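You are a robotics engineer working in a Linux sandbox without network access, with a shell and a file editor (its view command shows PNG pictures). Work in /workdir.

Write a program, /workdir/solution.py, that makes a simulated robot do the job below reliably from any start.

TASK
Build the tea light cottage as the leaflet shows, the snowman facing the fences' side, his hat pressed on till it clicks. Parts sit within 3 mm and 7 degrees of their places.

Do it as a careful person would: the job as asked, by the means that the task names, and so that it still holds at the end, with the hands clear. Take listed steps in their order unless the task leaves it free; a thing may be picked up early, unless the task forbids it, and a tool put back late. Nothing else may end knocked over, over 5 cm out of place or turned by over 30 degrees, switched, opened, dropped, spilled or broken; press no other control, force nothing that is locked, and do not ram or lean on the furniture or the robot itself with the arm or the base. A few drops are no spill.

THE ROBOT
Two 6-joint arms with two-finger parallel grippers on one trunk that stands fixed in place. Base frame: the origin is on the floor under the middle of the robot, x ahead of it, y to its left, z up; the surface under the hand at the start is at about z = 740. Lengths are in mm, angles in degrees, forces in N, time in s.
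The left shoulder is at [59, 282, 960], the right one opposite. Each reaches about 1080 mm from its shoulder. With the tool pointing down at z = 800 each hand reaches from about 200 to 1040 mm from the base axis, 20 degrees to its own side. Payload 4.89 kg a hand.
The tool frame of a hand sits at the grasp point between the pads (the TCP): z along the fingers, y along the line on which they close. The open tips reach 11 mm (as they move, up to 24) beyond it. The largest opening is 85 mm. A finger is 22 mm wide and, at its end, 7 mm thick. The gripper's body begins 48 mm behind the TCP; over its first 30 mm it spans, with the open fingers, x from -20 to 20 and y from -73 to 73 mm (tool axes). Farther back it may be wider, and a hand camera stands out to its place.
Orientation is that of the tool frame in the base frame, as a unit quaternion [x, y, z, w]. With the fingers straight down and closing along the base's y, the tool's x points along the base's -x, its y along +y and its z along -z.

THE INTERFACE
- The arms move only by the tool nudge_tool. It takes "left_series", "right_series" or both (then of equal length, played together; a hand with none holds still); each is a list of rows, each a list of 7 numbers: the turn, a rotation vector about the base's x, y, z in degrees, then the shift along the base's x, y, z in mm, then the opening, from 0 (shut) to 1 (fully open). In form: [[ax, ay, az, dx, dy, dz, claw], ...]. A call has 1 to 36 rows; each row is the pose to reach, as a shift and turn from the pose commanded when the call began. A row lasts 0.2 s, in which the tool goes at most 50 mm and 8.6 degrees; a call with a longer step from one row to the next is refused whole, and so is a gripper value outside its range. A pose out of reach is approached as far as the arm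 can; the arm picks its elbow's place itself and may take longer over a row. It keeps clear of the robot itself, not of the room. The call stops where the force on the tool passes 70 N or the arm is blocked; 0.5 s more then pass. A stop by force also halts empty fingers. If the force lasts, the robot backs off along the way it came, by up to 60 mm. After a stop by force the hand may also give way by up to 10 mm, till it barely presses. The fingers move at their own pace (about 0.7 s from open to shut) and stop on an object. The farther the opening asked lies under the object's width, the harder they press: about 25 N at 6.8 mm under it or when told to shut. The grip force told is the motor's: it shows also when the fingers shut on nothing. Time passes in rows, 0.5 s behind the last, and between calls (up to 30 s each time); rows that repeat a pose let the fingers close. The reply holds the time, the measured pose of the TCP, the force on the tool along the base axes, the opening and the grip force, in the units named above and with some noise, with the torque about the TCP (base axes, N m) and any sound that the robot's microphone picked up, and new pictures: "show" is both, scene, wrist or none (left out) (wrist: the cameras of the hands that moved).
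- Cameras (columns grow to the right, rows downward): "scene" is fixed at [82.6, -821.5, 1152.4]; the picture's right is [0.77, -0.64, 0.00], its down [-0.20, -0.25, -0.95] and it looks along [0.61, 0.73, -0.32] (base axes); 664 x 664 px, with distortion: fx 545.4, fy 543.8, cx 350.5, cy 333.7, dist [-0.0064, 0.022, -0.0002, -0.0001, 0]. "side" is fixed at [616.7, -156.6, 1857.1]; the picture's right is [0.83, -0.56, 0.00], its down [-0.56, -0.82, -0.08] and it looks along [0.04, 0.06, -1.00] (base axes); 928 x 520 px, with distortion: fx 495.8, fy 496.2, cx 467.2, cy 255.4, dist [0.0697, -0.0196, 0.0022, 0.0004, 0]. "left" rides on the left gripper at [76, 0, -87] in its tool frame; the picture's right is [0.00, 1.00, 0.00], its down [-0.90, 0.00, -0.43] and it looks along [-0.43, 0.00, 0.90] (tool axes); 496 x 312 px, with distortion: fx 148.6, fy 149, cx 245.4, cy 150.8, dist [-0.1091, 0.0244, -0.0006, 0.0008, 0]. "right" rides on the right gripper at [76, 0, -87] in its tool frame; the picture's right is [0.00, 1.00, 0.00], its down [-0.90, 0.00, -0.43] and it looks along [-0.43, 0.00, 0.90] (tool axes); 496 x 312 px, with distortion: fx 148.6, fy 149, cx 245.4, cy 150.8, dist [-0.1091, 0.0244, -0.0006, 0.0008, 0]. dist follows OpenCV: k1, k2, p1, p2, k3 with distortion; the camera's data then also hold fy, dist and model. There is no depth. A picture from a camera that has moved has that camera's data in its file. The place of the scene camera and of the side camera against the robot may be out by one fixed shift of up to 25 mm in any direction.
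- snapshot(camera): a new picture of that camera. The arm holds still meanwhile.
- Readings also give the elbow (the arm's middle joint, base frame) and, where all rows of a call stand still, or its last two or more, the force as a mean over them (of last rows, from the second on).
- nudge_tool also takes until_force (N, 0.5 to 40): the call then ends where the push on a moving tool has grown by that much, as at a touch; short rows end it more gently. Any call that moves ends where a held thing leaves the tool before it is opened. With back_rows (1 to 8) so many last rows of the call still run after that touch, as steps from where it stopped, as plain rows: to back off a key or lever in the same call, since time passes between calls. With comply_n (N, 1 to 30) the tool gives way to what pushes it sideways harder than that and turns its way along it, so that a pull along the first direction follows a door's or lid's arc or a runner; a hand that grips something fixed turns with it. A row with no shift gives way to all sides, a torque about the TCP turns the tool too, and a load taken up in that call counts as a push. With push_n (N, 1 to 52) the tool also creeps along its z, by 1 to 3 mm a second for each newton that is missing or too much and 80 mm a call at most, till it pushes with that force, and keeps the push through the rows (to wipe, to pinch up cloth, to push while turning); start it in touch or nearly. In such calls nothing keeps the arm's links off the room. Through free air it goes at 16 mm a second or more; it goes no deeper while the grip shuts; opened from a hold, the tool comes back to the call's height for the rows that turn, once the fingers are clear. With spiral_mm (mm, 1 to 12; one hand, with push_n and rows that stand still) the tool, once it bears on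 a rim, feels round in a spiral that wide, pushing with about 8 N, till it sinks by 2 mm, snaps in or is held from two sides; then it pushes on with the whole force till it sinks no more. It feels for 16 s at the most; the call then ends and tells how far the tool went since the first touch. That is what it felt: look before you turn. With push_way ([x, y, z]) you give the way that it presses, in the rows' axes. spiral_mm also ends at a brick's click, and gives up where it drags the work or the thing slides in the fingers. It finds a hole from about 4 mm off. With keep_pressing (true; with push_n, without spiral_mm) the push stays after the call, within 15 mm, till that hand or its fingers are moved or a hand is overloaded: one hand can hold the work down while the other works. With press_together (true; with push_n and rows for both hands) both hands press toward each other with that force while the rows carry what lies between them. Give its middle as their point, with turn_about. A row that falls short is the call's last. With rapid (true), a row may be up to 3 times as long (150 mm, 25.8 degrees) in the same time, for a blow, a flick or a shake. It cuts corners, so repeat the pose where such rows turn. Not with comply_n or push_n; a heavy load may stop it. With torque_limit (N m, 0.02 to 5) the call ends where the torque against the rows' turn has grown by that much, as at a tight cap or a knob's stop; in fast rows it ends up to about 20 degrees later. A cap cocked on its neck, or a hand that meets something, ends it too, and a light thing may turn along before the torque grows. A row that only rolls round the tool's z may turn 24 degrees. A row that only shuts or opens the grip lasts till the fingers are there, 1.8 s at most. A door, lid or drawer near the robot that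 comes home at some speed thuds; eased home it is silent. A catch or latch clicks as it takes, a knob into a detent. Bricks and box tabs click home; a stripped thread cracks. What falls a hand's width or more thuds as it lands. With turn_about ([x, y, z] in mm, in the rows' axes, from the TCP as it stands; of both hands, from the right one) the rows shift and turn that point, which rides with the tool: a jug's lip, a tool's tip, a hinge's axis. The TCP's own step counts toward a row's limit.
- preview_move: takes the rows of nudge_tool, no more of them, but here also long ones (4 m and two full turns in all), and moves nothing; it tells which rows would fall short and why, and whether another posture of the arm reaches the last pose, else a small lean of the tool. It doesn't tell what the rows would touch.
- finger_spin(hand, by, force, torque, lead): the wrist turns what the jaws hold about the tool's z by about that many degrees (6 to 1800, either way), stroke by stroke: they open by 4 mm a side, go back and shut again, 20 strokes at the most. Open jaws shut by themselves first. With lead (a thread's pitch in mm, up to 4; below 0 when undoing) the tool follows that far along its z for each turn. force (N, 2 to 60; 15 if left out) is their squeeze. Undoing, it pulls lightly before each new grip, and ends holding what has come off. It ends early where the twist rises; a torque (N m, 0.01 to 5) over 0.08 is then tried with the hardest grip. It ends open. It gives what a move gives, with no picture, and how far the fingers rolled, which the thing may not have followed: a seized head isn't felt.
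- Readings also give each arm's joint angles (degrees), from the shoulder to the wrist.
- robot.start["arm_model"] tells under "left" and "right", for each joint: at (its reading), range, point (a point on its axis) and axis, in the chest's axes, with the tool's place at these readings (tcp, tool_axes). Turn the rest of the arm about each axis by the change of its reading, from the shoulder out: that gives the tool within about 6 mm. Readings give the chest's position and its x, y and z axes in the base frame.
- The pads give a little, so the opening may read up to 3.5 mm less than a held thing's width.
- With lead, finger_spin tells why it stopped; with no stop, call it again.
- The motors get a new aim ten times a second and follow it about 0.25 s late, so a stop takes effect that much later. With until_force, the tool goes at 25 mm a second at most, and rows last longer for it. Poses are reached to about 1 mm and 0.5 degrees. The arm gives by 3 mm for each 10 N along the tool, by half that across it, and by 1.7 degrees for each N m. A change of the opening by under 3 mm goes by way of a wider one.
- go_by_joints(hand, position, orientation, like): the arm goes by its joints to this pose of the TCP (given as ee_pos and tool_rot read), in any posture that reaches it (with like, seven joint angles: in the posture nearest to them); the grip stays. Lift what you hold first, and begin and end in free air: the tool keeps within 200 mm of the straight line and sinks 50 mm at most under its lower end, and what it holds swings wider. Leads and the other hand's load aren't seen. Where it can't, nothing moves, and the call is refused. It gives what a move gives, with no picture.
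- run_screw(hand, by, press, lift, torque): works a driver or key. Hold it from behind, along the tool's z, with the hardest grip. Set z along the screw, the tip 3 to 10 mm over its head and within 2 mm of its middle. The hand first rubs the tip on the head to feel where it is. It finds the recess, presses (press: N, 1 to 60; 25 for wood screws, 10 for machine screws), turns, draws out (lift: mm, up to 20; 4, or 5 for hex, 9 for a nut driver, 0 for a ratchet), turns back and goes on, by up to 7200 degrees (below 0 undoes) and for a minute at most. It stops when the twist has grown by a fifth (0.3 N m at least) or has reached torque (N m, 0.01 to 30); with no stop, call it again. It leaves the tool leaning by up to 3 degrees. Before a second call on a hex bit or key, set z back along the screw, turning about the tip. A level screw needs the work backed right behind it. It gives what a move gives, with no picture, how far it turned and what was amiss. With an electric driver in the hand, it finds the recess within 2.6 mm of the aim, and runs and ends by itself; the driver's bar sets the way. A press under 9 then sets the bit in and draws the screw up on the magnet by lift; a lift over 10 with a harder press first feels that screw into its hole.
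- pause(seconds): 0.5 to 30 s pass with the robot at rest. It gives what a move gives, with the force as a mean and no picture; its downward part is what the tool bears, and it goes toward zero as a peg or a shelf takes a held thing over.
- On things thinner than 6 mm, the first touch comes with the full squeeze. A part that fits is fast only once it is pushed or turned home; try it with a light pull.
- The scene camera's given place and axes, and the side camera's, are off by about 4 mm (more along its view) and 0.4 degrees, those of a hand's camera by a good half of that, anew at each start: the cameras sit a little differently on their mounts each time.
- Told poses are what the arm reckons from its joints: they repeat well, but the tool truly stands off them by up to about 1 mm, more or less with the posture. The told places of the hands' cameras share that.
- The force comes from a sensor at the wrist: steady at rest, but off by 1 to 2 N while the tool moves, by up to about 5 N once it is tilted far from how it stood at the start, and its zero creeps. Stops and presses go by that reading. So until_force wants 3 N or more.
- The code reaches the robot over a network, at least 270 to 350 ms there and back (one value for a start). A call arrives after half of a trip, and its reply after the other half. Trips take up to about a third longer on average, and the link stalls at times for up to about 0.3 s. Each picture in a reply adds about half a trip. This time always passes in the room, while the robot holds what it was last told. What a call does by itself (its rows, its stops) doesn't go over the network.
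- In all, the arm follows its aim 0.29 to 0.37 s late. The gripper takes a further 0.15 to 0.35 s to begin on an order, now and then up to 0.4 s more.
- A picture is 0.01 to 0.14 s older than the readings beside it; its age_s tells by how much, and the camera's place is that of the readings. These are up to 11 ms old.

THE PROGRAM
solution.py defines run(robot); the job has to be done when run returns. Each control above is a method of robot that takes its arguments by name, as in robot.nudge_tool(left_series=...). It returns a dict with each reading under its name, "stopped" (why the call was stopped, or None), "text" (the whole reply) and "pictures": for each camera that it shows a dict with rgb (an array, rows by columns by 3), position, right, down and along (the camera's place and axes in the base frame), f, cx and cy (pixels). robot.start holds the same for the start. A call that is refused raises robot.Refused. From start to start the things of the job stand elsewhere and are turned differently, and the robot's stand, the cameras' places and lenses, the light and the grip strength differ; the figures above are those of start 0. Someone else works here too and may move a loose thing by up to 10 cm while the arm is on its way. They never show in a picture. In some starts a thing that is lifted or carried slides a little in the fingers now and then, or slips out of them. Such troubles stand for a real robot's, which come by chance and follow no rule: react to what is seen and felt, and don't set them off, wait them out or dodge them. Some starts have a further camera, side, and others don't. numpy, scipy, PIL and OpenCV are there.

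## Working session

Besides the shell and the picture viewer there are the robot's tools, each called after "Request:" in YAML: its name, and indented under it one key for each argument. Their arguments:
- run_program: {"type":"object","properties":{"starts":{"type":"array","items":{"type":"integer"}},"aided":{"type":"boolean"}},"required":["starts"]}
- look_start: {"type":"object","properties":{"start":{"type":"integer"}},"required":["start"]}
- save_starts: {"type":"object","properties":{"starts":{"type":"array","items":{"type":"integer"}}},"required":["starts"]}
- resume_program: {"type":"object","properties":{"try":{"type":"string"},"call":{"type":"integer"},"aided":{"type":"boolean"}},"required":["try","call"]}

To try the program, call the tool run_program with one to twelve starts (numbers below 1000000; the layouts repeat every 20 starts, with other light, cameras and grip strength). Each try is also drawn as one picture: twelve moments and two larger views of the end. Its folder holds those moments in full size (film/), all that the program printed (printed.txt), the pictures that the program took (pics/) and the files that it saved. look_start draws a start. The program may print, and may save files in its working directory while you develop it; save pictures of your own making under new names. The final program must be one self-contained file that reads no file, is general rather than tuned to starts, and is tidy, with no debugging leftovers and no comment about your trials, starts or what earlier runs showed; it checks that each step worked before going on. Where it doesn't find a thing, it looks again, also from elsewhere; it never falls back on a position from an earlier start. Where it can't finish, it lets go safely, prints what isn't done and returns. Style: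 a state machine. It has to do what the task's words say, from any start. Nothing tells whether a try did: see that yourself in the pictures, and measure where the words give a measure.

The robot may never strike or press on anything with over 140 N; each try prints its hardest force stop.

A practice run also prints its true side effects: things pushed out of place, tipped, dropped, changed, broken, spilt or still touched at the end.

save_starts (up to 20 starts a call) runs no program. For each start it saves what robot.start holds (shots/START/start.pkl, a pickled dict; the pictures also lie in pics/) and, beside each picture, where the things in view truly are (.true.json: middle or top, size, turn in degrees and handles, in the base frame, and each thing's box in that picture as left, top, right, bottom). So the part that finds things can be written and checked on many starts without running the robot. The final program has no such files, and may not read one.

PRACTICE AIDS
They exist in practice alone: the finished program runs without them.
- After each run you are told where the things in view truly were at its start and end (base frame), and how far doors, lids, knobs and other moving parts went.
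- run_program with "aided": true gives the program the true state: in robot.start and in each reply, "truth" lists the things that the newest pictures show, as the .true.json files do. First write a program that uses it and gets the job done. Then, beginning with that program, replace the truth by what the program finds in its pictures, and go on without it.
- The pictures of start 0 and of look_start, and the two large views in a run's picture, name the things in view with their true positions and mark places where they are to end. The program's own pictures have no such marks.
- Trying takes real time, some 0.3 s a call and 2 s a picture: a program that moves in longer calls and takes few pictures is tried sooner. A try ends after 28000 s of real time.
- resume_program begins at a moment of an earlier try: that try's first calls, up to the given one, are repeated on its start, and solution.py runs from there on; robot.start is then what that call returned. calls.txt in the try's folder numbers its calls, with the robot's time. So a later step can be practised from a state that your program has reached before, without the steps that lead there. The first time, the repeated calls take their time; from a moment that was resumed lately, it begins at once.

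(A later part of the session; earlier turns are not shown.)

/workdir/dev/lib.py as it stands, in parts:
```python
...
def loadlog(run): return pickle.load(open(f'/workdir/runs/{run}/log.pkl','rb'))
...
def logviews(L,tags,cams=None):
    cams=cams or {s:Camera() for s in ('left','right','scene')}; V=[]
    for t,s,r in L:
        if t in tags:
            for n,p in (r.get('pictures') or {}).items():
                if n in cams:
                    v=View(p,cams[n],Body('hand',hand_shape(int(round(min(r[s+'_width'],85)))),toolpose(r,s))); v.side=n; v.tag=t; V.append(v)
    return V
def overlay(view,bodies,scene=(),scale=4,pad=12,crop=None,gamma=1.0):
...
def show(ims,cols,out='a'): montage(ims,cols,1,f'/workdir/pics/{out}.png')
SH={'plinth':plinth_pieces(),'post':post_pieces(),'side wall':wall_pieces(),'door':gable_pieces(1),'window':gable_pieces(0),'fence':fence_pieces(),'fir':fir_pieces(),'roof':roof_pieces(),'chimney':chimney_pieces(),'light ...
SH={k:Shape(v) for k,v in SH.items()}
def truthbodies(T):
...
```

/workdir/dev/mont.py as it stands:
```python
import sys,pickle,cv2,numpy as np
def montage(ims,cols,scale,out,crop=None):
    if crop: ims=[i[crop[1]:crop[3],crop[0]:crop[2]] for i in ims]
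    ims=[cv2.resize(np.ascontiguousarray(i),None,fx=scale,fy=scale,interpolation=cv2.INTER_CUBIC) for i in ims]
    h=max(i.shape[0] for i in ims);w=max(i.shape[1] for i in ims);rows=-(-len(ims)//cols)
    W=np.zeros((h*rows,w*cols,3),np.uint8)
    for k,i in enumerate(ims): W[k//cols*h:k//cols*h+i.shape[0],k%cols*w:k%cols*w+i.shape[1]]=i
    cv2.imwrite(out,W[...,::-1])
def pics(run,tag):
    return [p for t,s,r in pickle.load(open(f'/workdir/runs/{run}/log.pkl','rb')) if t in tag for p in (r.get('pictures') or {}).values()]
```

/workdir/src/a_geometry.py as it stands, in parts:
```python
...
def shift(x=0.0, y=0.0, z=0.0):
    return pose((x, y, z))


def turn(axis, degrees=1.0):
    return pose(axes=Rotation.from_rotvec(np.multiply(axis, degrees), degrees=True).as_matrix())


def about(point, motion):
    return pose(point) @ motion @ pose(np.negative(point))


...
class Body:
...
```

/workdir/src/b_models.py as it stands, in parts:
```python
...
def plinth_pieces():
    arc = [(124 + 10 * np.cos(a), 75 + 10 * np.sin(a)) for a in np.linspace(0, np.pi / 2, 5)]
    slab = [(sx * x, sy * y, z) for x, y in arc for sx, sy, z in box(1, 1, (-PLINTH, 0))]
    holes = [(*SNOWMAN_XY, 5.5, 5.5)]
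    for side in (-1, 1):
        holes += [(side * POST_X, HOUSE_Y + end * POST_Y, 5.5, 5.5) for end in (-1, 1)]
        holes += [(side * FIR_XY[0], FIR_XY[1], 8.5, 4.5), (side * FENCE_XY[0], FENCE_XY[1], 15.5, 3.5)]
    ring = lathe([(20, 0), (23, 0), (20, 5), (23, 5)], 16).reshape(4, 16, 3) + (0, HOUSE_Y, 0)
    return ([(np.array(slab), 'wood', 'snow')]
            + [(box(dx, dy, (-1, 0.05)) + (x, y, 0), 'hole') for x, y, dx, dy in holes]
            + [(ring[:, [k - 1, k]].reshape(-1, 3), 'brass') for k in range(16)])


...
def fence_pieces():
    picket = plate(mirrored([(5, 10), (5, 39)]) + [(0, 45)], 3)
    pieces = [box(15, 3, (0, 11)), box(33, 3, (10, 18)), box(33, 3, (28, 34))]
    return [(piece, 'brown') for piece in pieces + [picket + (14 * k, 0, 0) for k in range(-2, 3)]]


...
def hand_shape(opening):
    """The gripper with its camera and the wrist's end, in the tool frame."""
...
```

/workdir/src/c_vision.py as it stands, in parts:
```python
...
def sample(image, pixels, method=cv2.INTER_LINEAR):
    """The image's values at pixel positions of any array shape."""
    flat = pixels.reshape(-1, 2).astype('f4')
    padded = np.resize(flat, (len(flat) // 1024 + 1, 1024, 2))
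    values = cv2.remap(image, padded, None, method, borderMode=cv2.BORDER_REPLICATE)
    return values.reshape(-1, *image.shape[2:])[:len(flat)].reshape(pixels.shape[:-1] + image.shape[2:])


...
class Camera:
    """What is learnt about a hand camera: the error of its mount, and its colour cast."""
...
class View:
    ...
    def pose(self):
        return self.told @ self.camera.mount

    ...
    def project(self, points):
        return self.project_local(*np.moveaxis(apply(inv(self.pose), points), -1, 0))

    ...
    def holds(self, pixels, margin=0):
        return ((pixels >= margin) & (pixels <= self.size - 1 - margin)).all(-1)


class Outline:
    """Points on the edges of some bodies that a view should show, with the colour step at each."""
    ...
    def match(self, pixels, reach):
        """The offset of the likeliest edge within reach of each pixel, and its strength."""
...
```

View /workdir/pics/a.png

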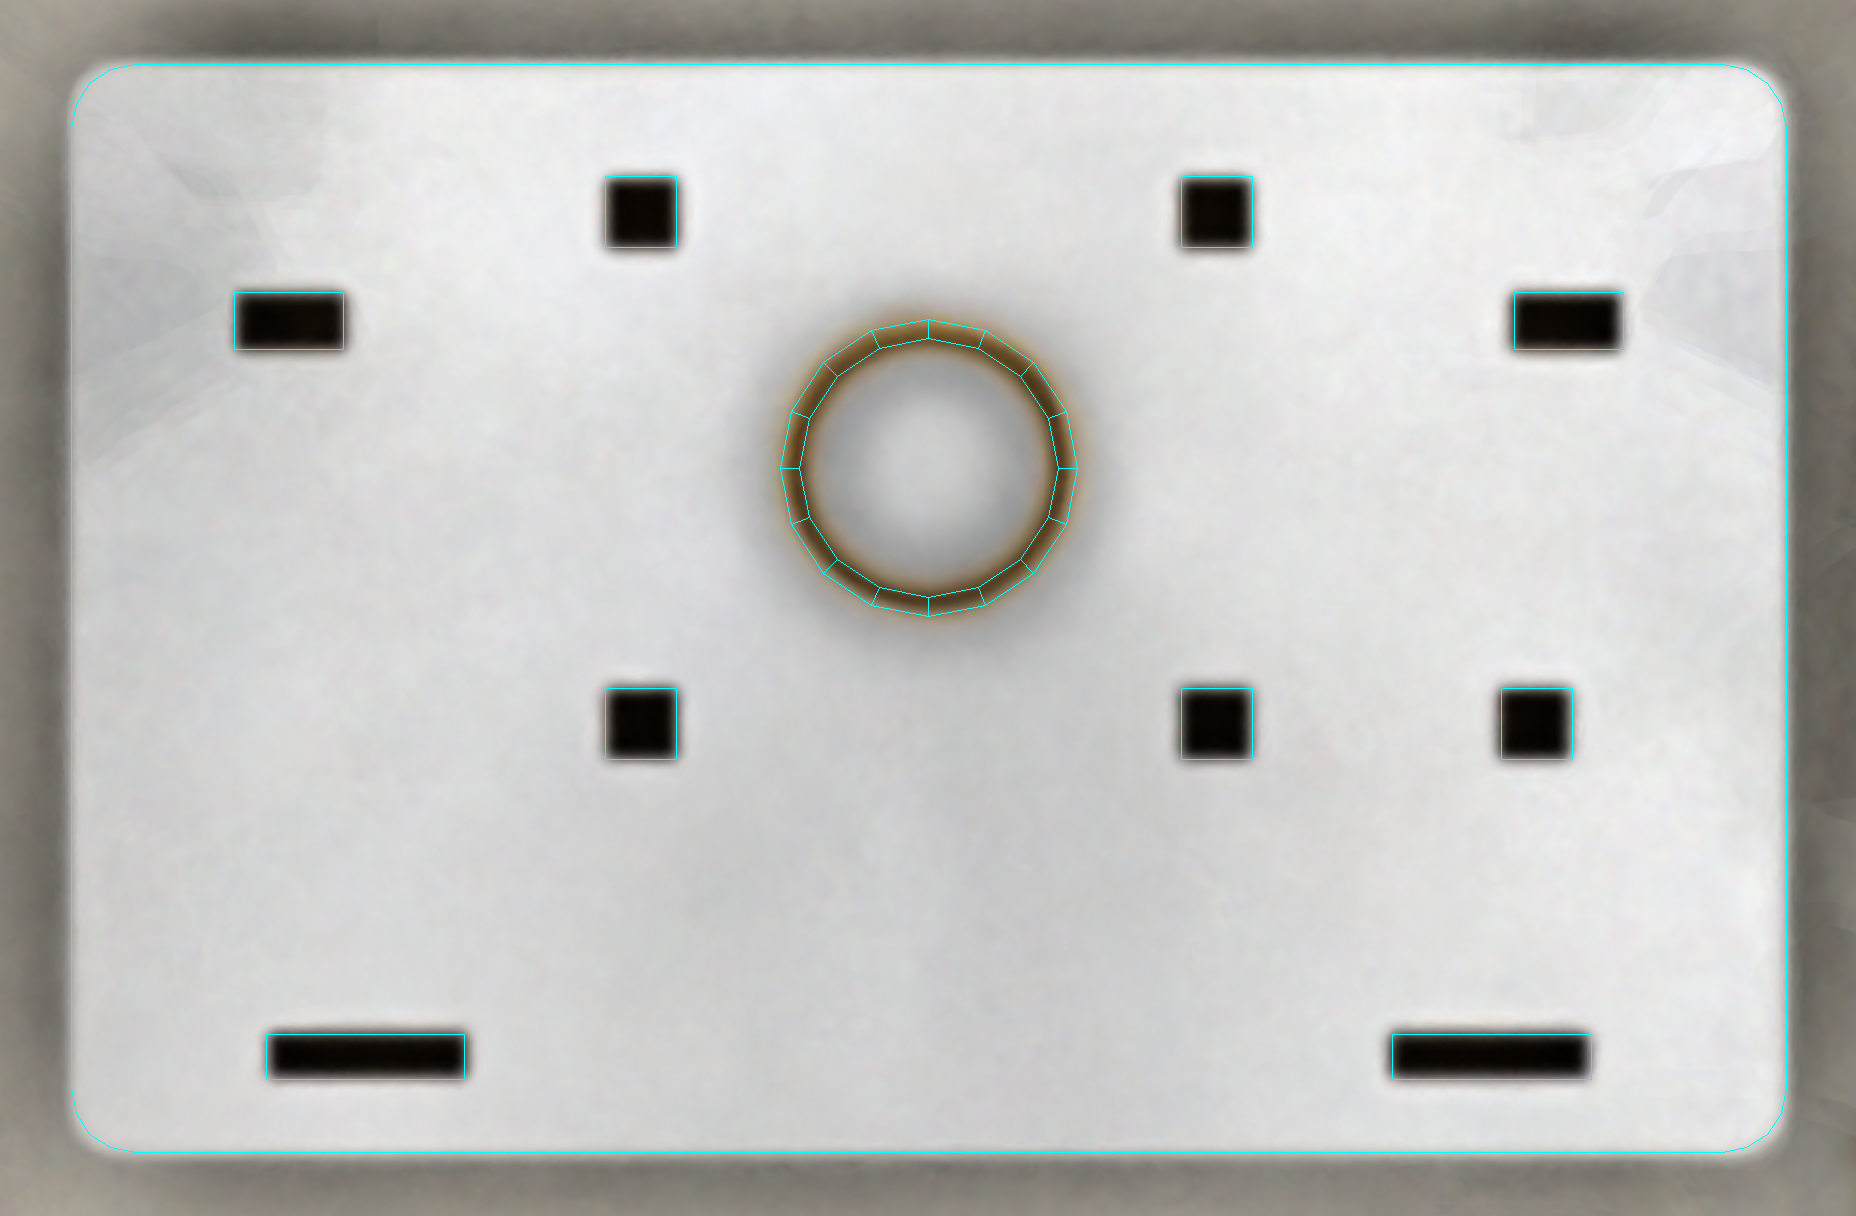

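```bash
cd /workdir/src; sed -i 's/(124 + 10 \* np.cos(a), 75 + 10 \* np.sin(a))/(126 + 9 * np.cos(a), 77 + 9 * np.sin(a))/' b_models.py; cd ../dev; python3 t3.py | head -5; ls ../runs/005_start7/pics | tr '\n' ' ' | cut -c1-600; cat > t5.py <<'EOF'
from lib import *
L=loadlog('006_start7')
ims=[]
far=Body('h',hand_shape(0),shift(0,0,9000))
for tag,k,drop in (('fence','fence',53),('fir','fir',99),('chimney','chimney',36),('snow','snowman',43),('hat','hat',32),('roof','roof',40)):
    V=logviews(L,[tag]); cam=V[0].camera
    hands=[v.hand for v in V]
    for v in V:
        h=v.hand; v.hand=far; v.camera=Camera()
        best=None
        for dx in (-8,0,8):
          for dy in (-8,0,8):
            g=h.at(pose(dx*v.pose[:3,0]+dy*v.pose[:3,1])@h.pose); fit([g],[v],[],(10,10,10,.5,.5,.5),reaches=(20,10,6,3))
            O=Outline([g],v,[]); sc=np.mean(np.minimum(O.match(v.project(O.points),3)[1],.05))
            if best is None or sc>best[0]: best=sc,g
        g=best[1]; best=None; v.hand=g
        for yaw in ((90,) if k=='roof' else (0,90,180,270) if k=='snowman' else (0,)):
          for tilt in ((-7,0,7) if k in('roof','snowman') else (0,)):
            for dz in (-4,0,4):
                b=Body(k,SH[k],g.pose@about((0,0,15),turn(X,tilt))@shift(z=drop+dz)@turn(Y,180)@turn(Z,yaw))
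                fit([b],[v],[],(4,1,5,3,3,1),frame=g.pose,reaches=(20,10,6,3,2))
                O=Outline([b],v,[]); sc=np.mean(np.minimum(O.match(v.project(O.points),2)[1],.05))
                if best is None or sc>best[0]: best=sc,b
        b=best[1]; print(tag,g.pose[:3,3]-h.pose[:3,3],(inv(g.pose)@b.pose)[:3,3])
        ims.append(overlay(v,[b],scale=480,pad=25))
        if tag=='chimney': v.hand=far; cv2.imwrite(f'/tmp/h{len(ims)}.png',overlay(v,[g],scale=1.2,crop=(0,0,664,664),gamma=.7))
show(ims,4)
show([cv2.imread(f'/tmp/h{k}.png') for k in (5,6)],2,'b')
EOF
python3 t5.py
```

```text
[ 95. -18.] [ 95.12 -18.12] 11.0 11.0
[-45. -18.] [-45.12 -18.09] 11.0 11.25
[-45.  62.] [-45.07  62.12] 11.25 11.0
[-100.   45.] [-100.3    45.12] 17.25 9.25
[-88. -70.] [-88.15 -70.12] 31.0 7.0
000_left.json 000_left.png 000_right.json 000_right.png 000_scene.json 000_scene.png 000_side.json 000_side.png 004_right.json 004_right.png 005_scene.json 005_scene.png 006_right.json 006_right.png 007_scene.json 007_scene.png 008_right.json 008_right.png 009_scene.json 009_scene.png 010_right.json 010_right.png 011_scene.json 011_scene.png 012_right.json 012_right.png 013_scene.json 013_scene.png 020_right.json 020_right.png 024_scene.json 024_scene.png 026_scene.json 026_scene.png 041_right.json 041_right.png 045_scene.json 045_scene.png 047_scene.json 047_scene.png 061_right.json 061_rightTraceback (most recent call last):
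  File "/workdir/dev/t5.py", line 6, in <module>
    V=logviews(L,[tag]); cam=V[0].camera
  File "/workdir/dev/lib.py", line 14, in logviews
    v=View(p,cams[n],Body('hand',hand_shape(int(round(min(r[s+'_width'],85)))),toolpose(r,s))); v.side=n; v.tag=t; V.append(v)
                                                          ~^^^^^^^^^^^^
KeyError: 'right_width'
```

View /workdir/pics/a.png

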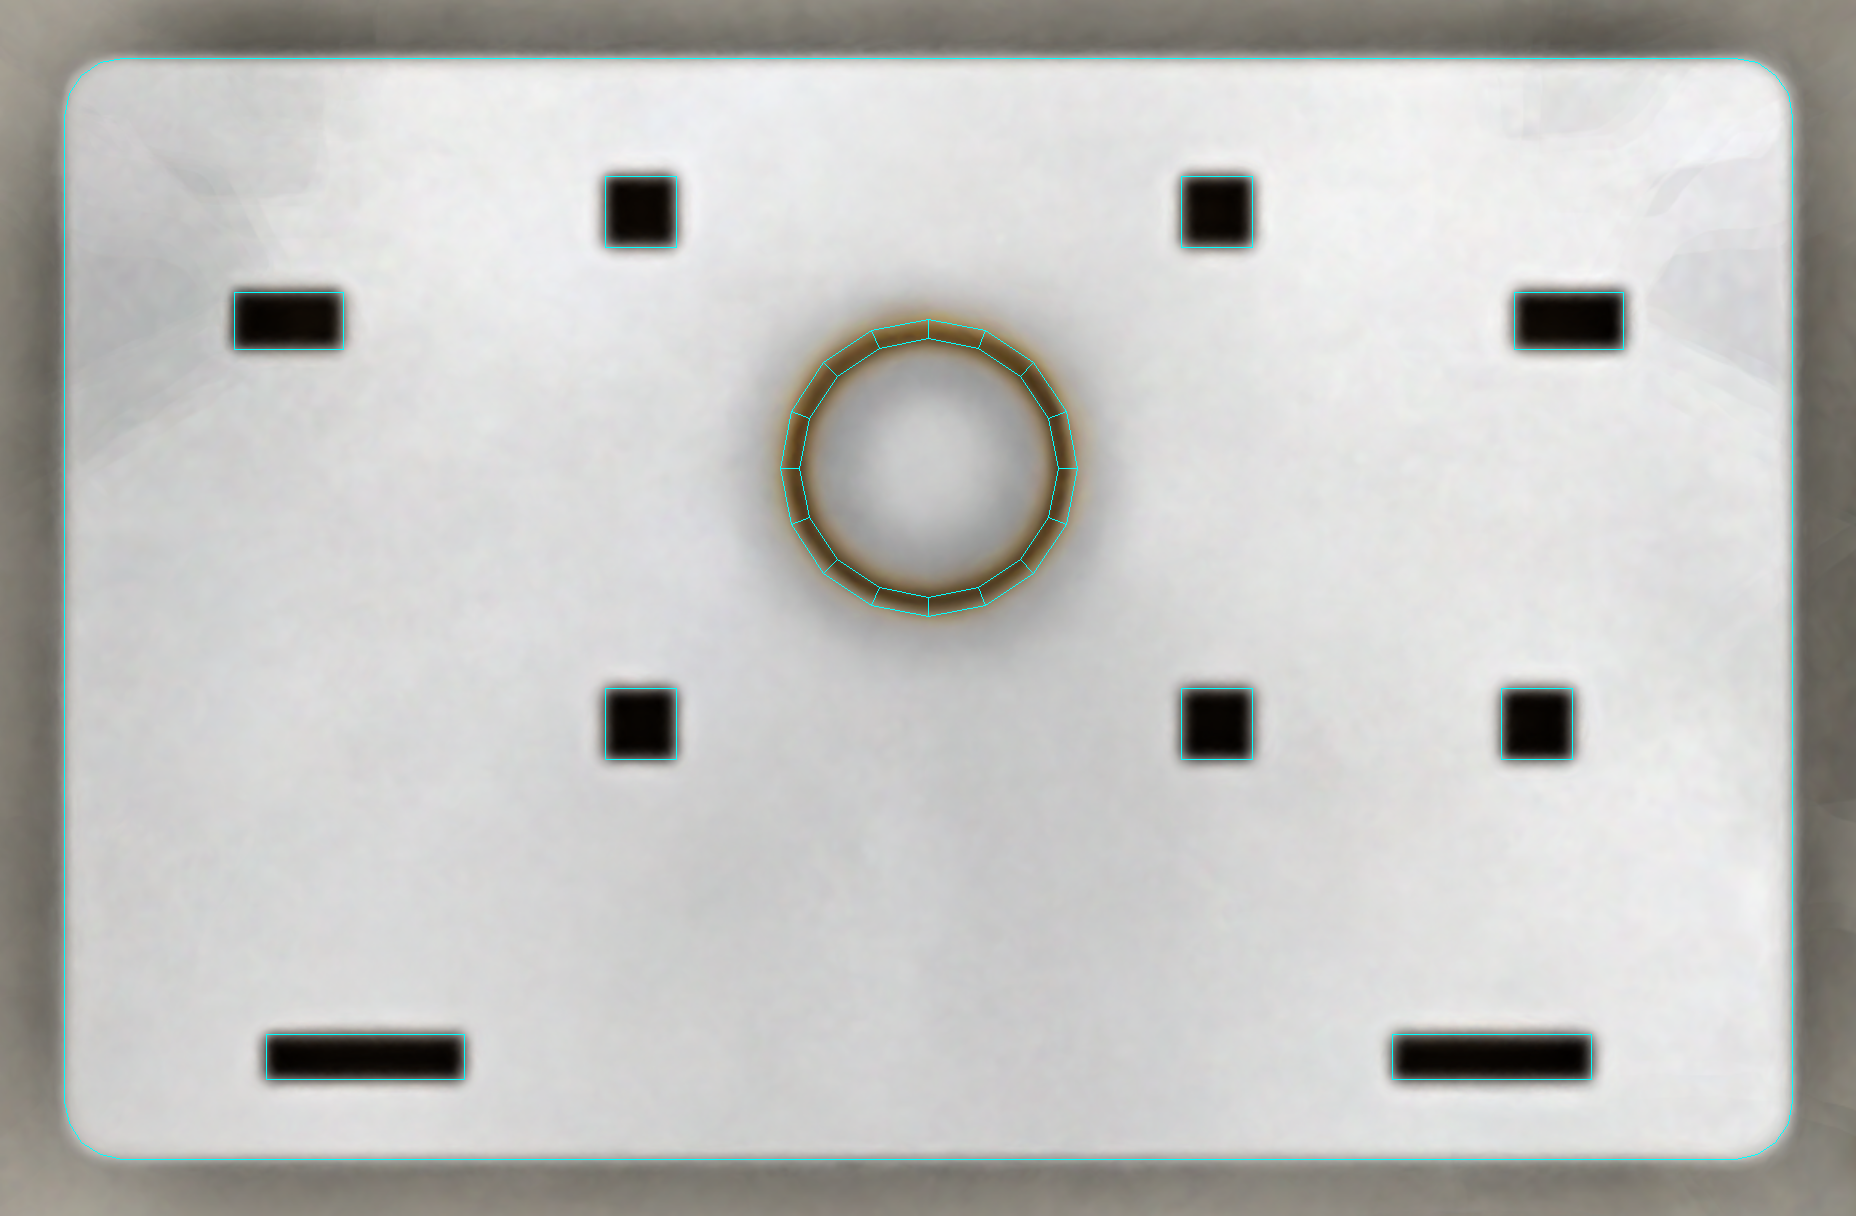

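View /workdir/pics/b.png

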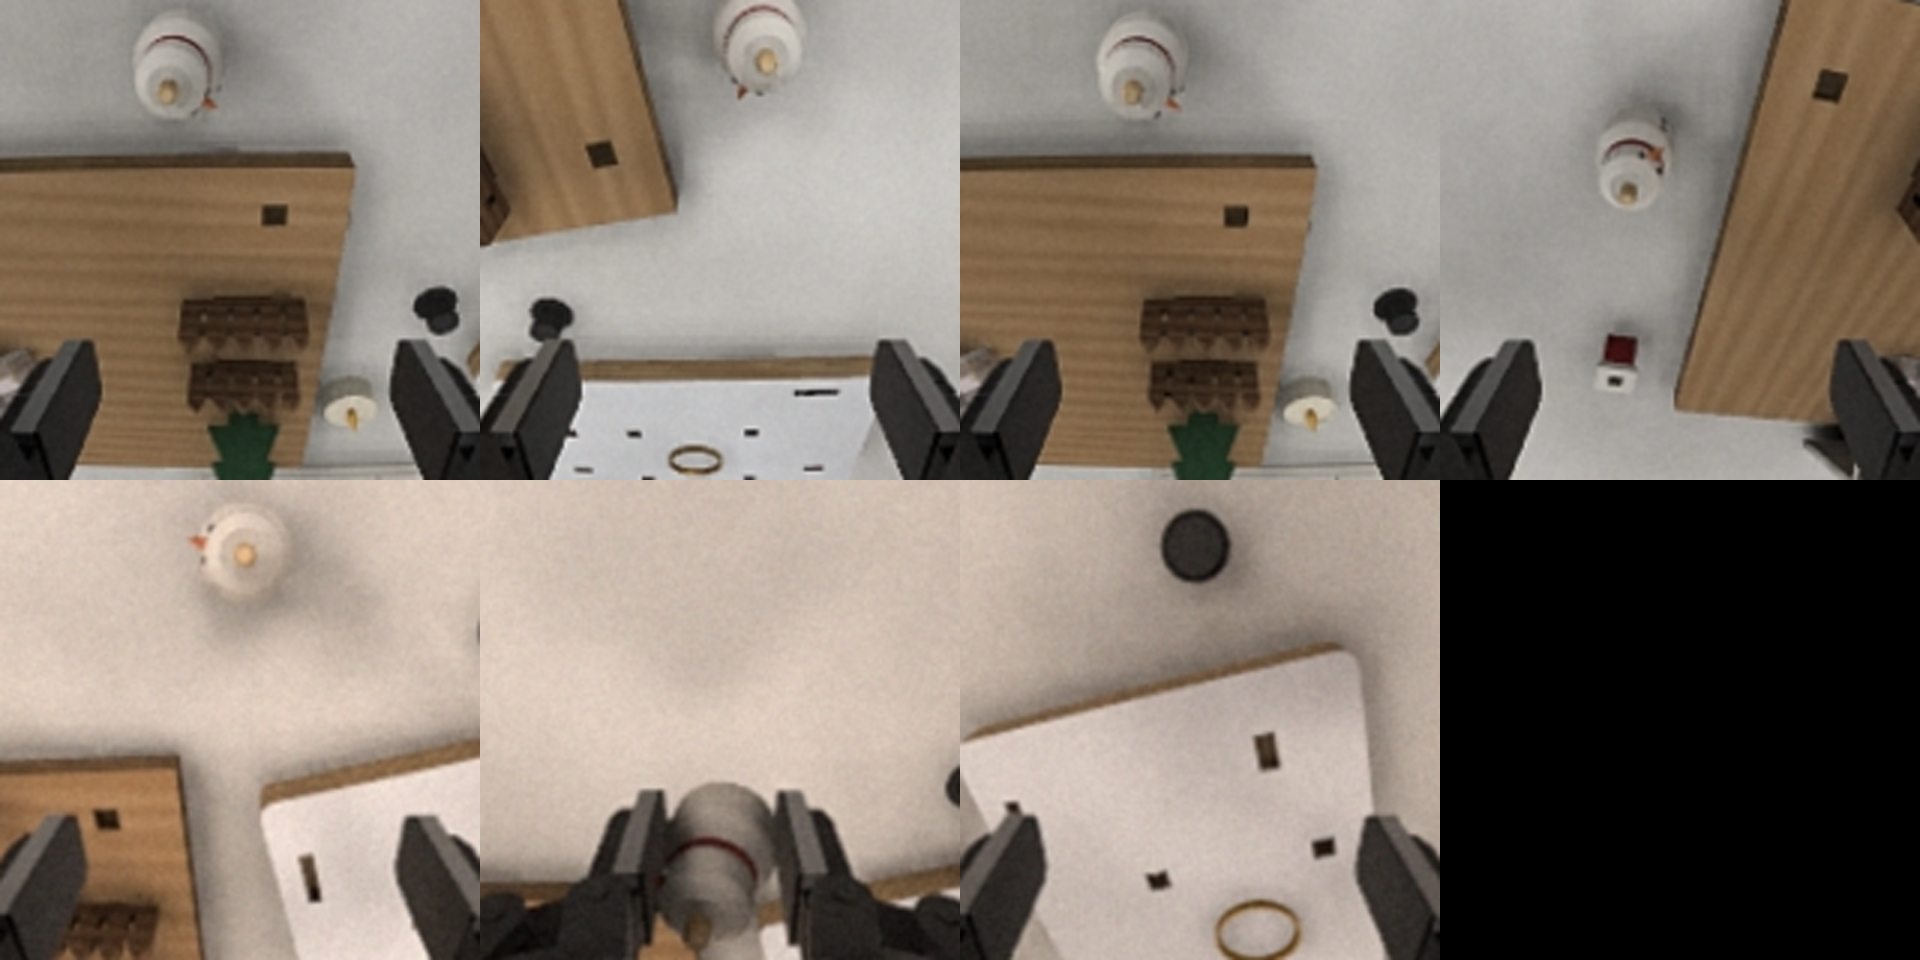

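```bash
cd /workdir/src; sed -i 's/(126 + 9 \* np.cos(a), 77 + 9 \* np.sin(a))/(125.7 + 9 * np.cos(a), 76.7 + 9 * np.sin(a))/' b_models.py; cd ../dev; python3 - <<'EOF'
s=open('lib.py').read()
s=s.replace("V=[]\n    for t,s,r in L:\n","V=[]; last={}\n    for t,s,r in L:\n        last.update(r); last['pictures']=r.get('pictures'); r=last\n")
open('lib.py','w').write(s)
EOF
python3 t5.py
```

```text
fence [11.83 -2.7  -2.77] [ 1.8  -6.39 55.24]
fence [13.78 -1.44 -4.19] [-59.29  -1.91  53.51]
fir [28.24 38.04 -4.85] [-5.68 23.26 85.58]
fir [10.89 -6.89 -3.06] [-9.69 -0.59 99.33]
chimney [-6.82  8.7  -4.51] [-1.61 -0.48 25.1 ]
chimney [10.61 -7.42 -3.54] [-3.47  0.6  40.91]
snow [12.22  4.06  9.37] [ 2.09 -2.54 43.11]
snow [11.59 -5.23 -4.14] [-9.81  3.44 42.38]
hat [17.32 12.13 -2.82] [ 1.68 -4.85 27.11]
hat [ 8.63 -7.13 -3.39] [ 2.98  2.49 31.91]
roof [13.61  0.79  1.37] [ 1.09 -7.3  42.38]
roof [17.87 11.2  -8.79] [-54.89   0.66  35.93]
```

```bash
cd /workdir/dev; python3 - <<'EOF'
s=open('t5.py').read()
a=s.index("        best=None\n        for dx"); b=s.index("        g=best[1]")
s=s[:a]+"        g=h.at(shift(10.6,-7.2,-3.6)@h.pose); fit([g],[v],[],(1,1,1,.3,.3,.3),reaches=(5,3)); best=0,g\n"+s[b:]
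s=s.replace("(4,1,5,3,3,1),frame=g.pose,reaches=(20,10,6,3,2)","(.3,.1,.5,.3,.3,.1),frame=g.pose,reaches=(10,6,3,2)").replace("for dz in (-4,0,4):","for dz,dx in itertools.product((-3,0,3),(-2,2)):").replace("shift(z=drop+dz)","shift(x=dx,z=drop+dz)")
open('t5.py','w').write(s)
EOF
python3 t5.py
```

```text
fence [ 9.4  -8.87 -3.91] [-1.13  0.97 52.65]
fence [12.37 -4.26 -3.78] [ 1.2   0.78 48.08]
fir [11.41 -5.42 -3.47] [ 1.11 -3.47 99.77]
fir [11.  -6.6 -3.1] [-1.99 -1.65 98.11]
chimney [ 9.73 -9.05 -3.49] [ 0.82 -0.17 35.72]
chimney [10.01 -8.05 -3.5 ] [-1.5  -0.24 35.71]
snow [10.5  -7.05 -3.38] [-2.62  3.4  42.97]
snow [11.47 -5.51 -4.19] [-4.4   3.75 41.97]
hat [10.41 -7.23 -3.65] [-4.15 -0.07 32.11]
hat [10.04 -7.22 -3.56] [ 0.86  1.07 33.06]
roof [10.28 -8.23 -3.78] [ 1.06  1.99 35.01]
roof [12.2  -3.24 -4.03] [-3.42  1.47 35.7 ]
```

View /workdir/pics/a.png

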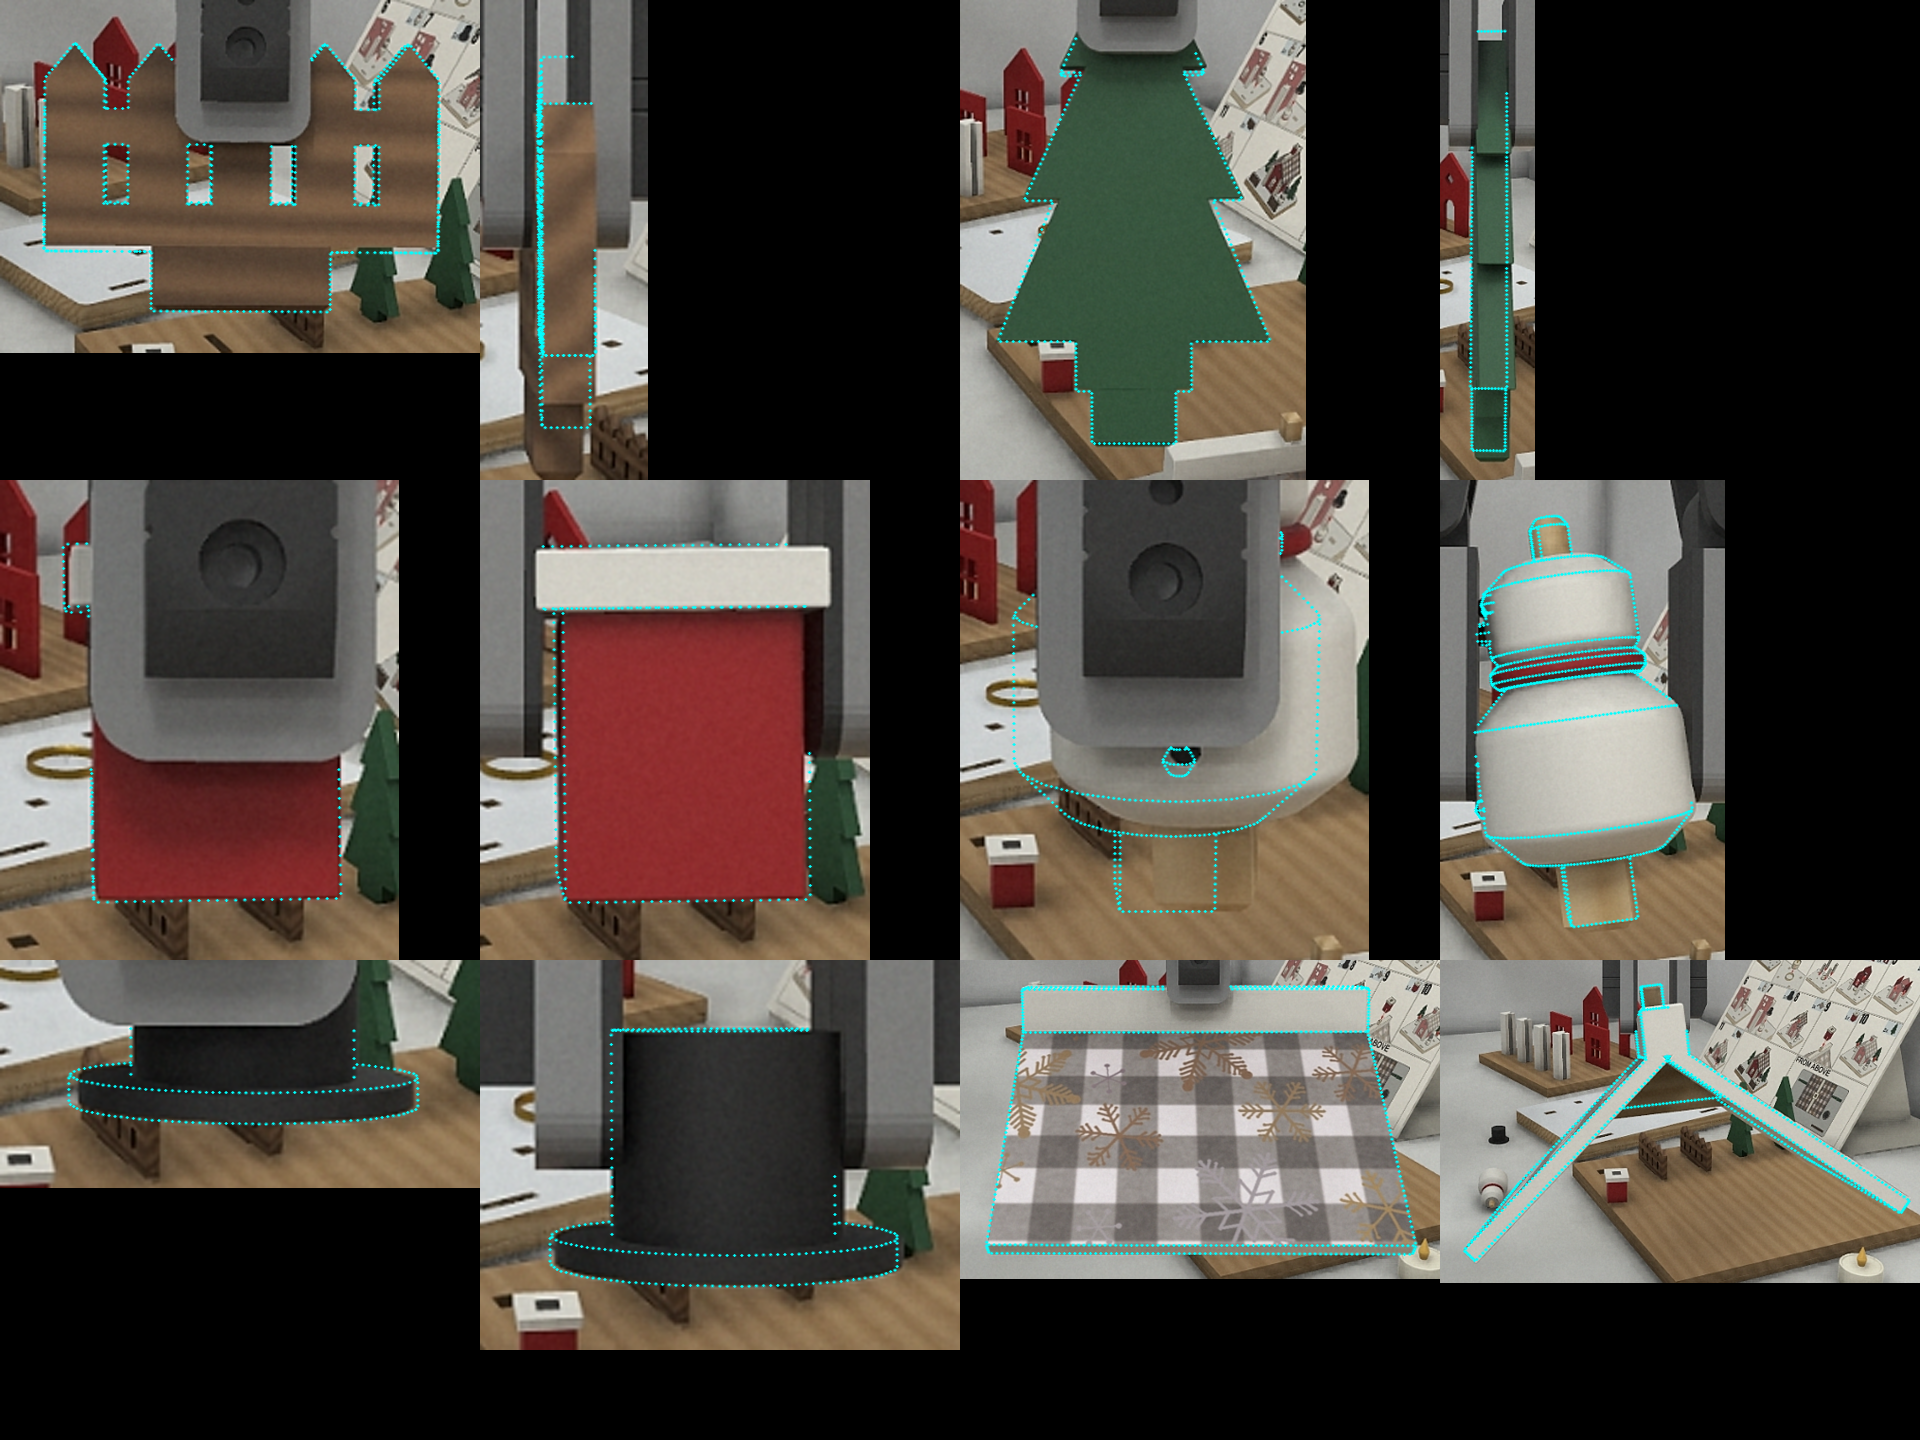

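View /workdir/pics/b.png

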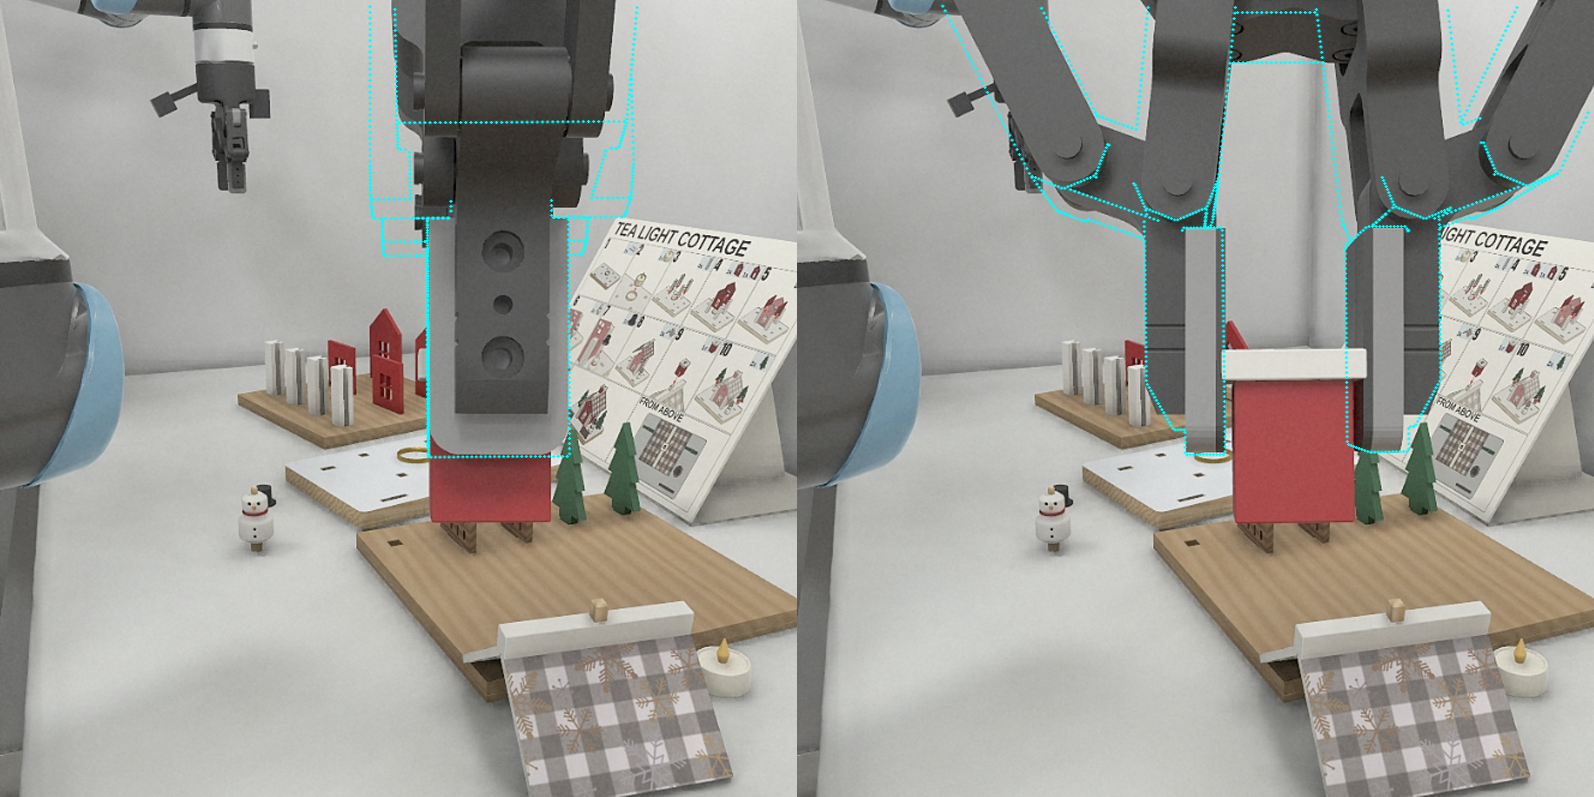

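```bash
cd /workdir/src; sed -i 's/picket = plate(mirrored(\[(5, 10), (5, 39)\])/picket = plate(mirrored([(5, 11), (5, 39)])/; s/box(33, 3, (10, 18))/box(33, 3, (11, 18))/' b_models.py; cd ../dev; cat >> lib.py <<'EOF'
def calibrated(s):
    L=loadlog(f'007_start{s}'); B=truthbodies(L[0][2]['truth']); V=logviews(L,['calib','survey'])
    for side in ('left','right'):
        W=[v for v in V if v.side==side]
        W[0].camera.white=np.median(np.vstack([v.rgb[10:60,150:350].reshape(-1,3) for v in W if v.tag=='survey']),0).astype(float)
        fit(B[:1],W,[],(10,10,0,0,0,5),mount_spread=(3,3,8,.5,.5,.5),reaches=(6,4,2.5,1.5,1.5))
    return B,V
def ortho(V,P):
    ims=[]
    for v in V:
        px=v.project(P); ok=v.holds(px,3)&(px[...,1]<175)&(abs(px[...,0]-245)<200)
        im=sample(v.image,px); im[~ok]=np.nan; ims.append(im)
    import warnings; warnings.simplefilter('ignore')
    return np.nan_to_num(np.nanmedian(ims,0))
EOF
cat > t6.py <<'EOF'
from lib import *
ims=[]
for s in (0,3,5,14):
    B,V=calibrated(s)
    x,y=np.mgrid[250:1100,-750:600].astype(float); im=ortho(V,np.dstack([x,y,0*x+756]))
    wood=((im[...,0]-im[...,2])>0.2*im.sum(2)/2)&(im[...,1]>0.55*im[...,0])
    wood=cv2.morphologyEx(wood.astype('uint8'),cv2.MORPH_OPEN,np.ones((15,15)))
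    n,lab,st,_=cv2.connectedComponentsWithStats(wood)
    for k in range(1,n):
        if st[k,4]>8000:
            (cy,cx),(h,w),a=cv2.minAreaRect(np.argwhere(lab==k)[:,::-1].astype('f4')); print(s,round(cx+250),round(cy-750),round(w,1),round(h,1),round(a,1))
    print([(b.name,b.t['centre'][:2]) for b in B if b.name in('post','door','fence')])
    ims.append(cv2.resize((im*170).clip(0,255).astype('uint8')[::-1,::-1],None,fx=.7,fy=.7))
show(ims,2)
EOF
python3 t6.py
```

```text
0 695 -700 101.0 728.0 90.0
0 663 260 254.5 260.1 5.4
0 707 -328 286.0 283.0 0.0
[('post', [595.0, 367.0]), ('post', [589.0, 305.0]), ('post', [583.0, 244.0]), ('post', [578.0, 182.0]), ('door', [745.0, 199.0]), ('fence', [706.0, -250.0]), ('fence', [651.0, -250.0])]
3 660 418 142.1 255.0 7.3
3 695 -123 160.1 153.5 85.9
3 773 400 108.0 271.0 0.0
[('post', [650.0, 517.0]), ('post', [641.0, 456.0]), ('post', [632.0, 395.0]), ('post', [624.0, 333.0]), ('door', [792.0, 342.0]), ('fence', [753.0, -99.0]), ('fence', [698.0, -101.0])]
5 629 -676 148.0 681.0 90.0
5 610 -280 286.6 283.3 89.5
5 610 296 253.2 260.4 0.9
[('post', [534.0, 397.0]), ('post', [533.0, 335.0]), ('post', [532.0, 273.0]), ('post', [531.0, 211.0]), ('door', [697.0, 242.0]), ('fence', [606.0, -200.0]), ('fence', [551.0, -200.0])]
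14 626 -700 101.0 685.0 90.0
14 575 288 261.0 260.8 68.9
14 610 -332 271.8 279.6 89.7
[('post', [468.0, 349.0]), ('post', [490.0, 291.0]), ('post', [511.0, 233.0]), ('post', [533.0, 175.0]), ('door', [676.0, 263.0]), ('fence', [606.0, -250.0]), ('fence', [551.0, -250.0])]
```

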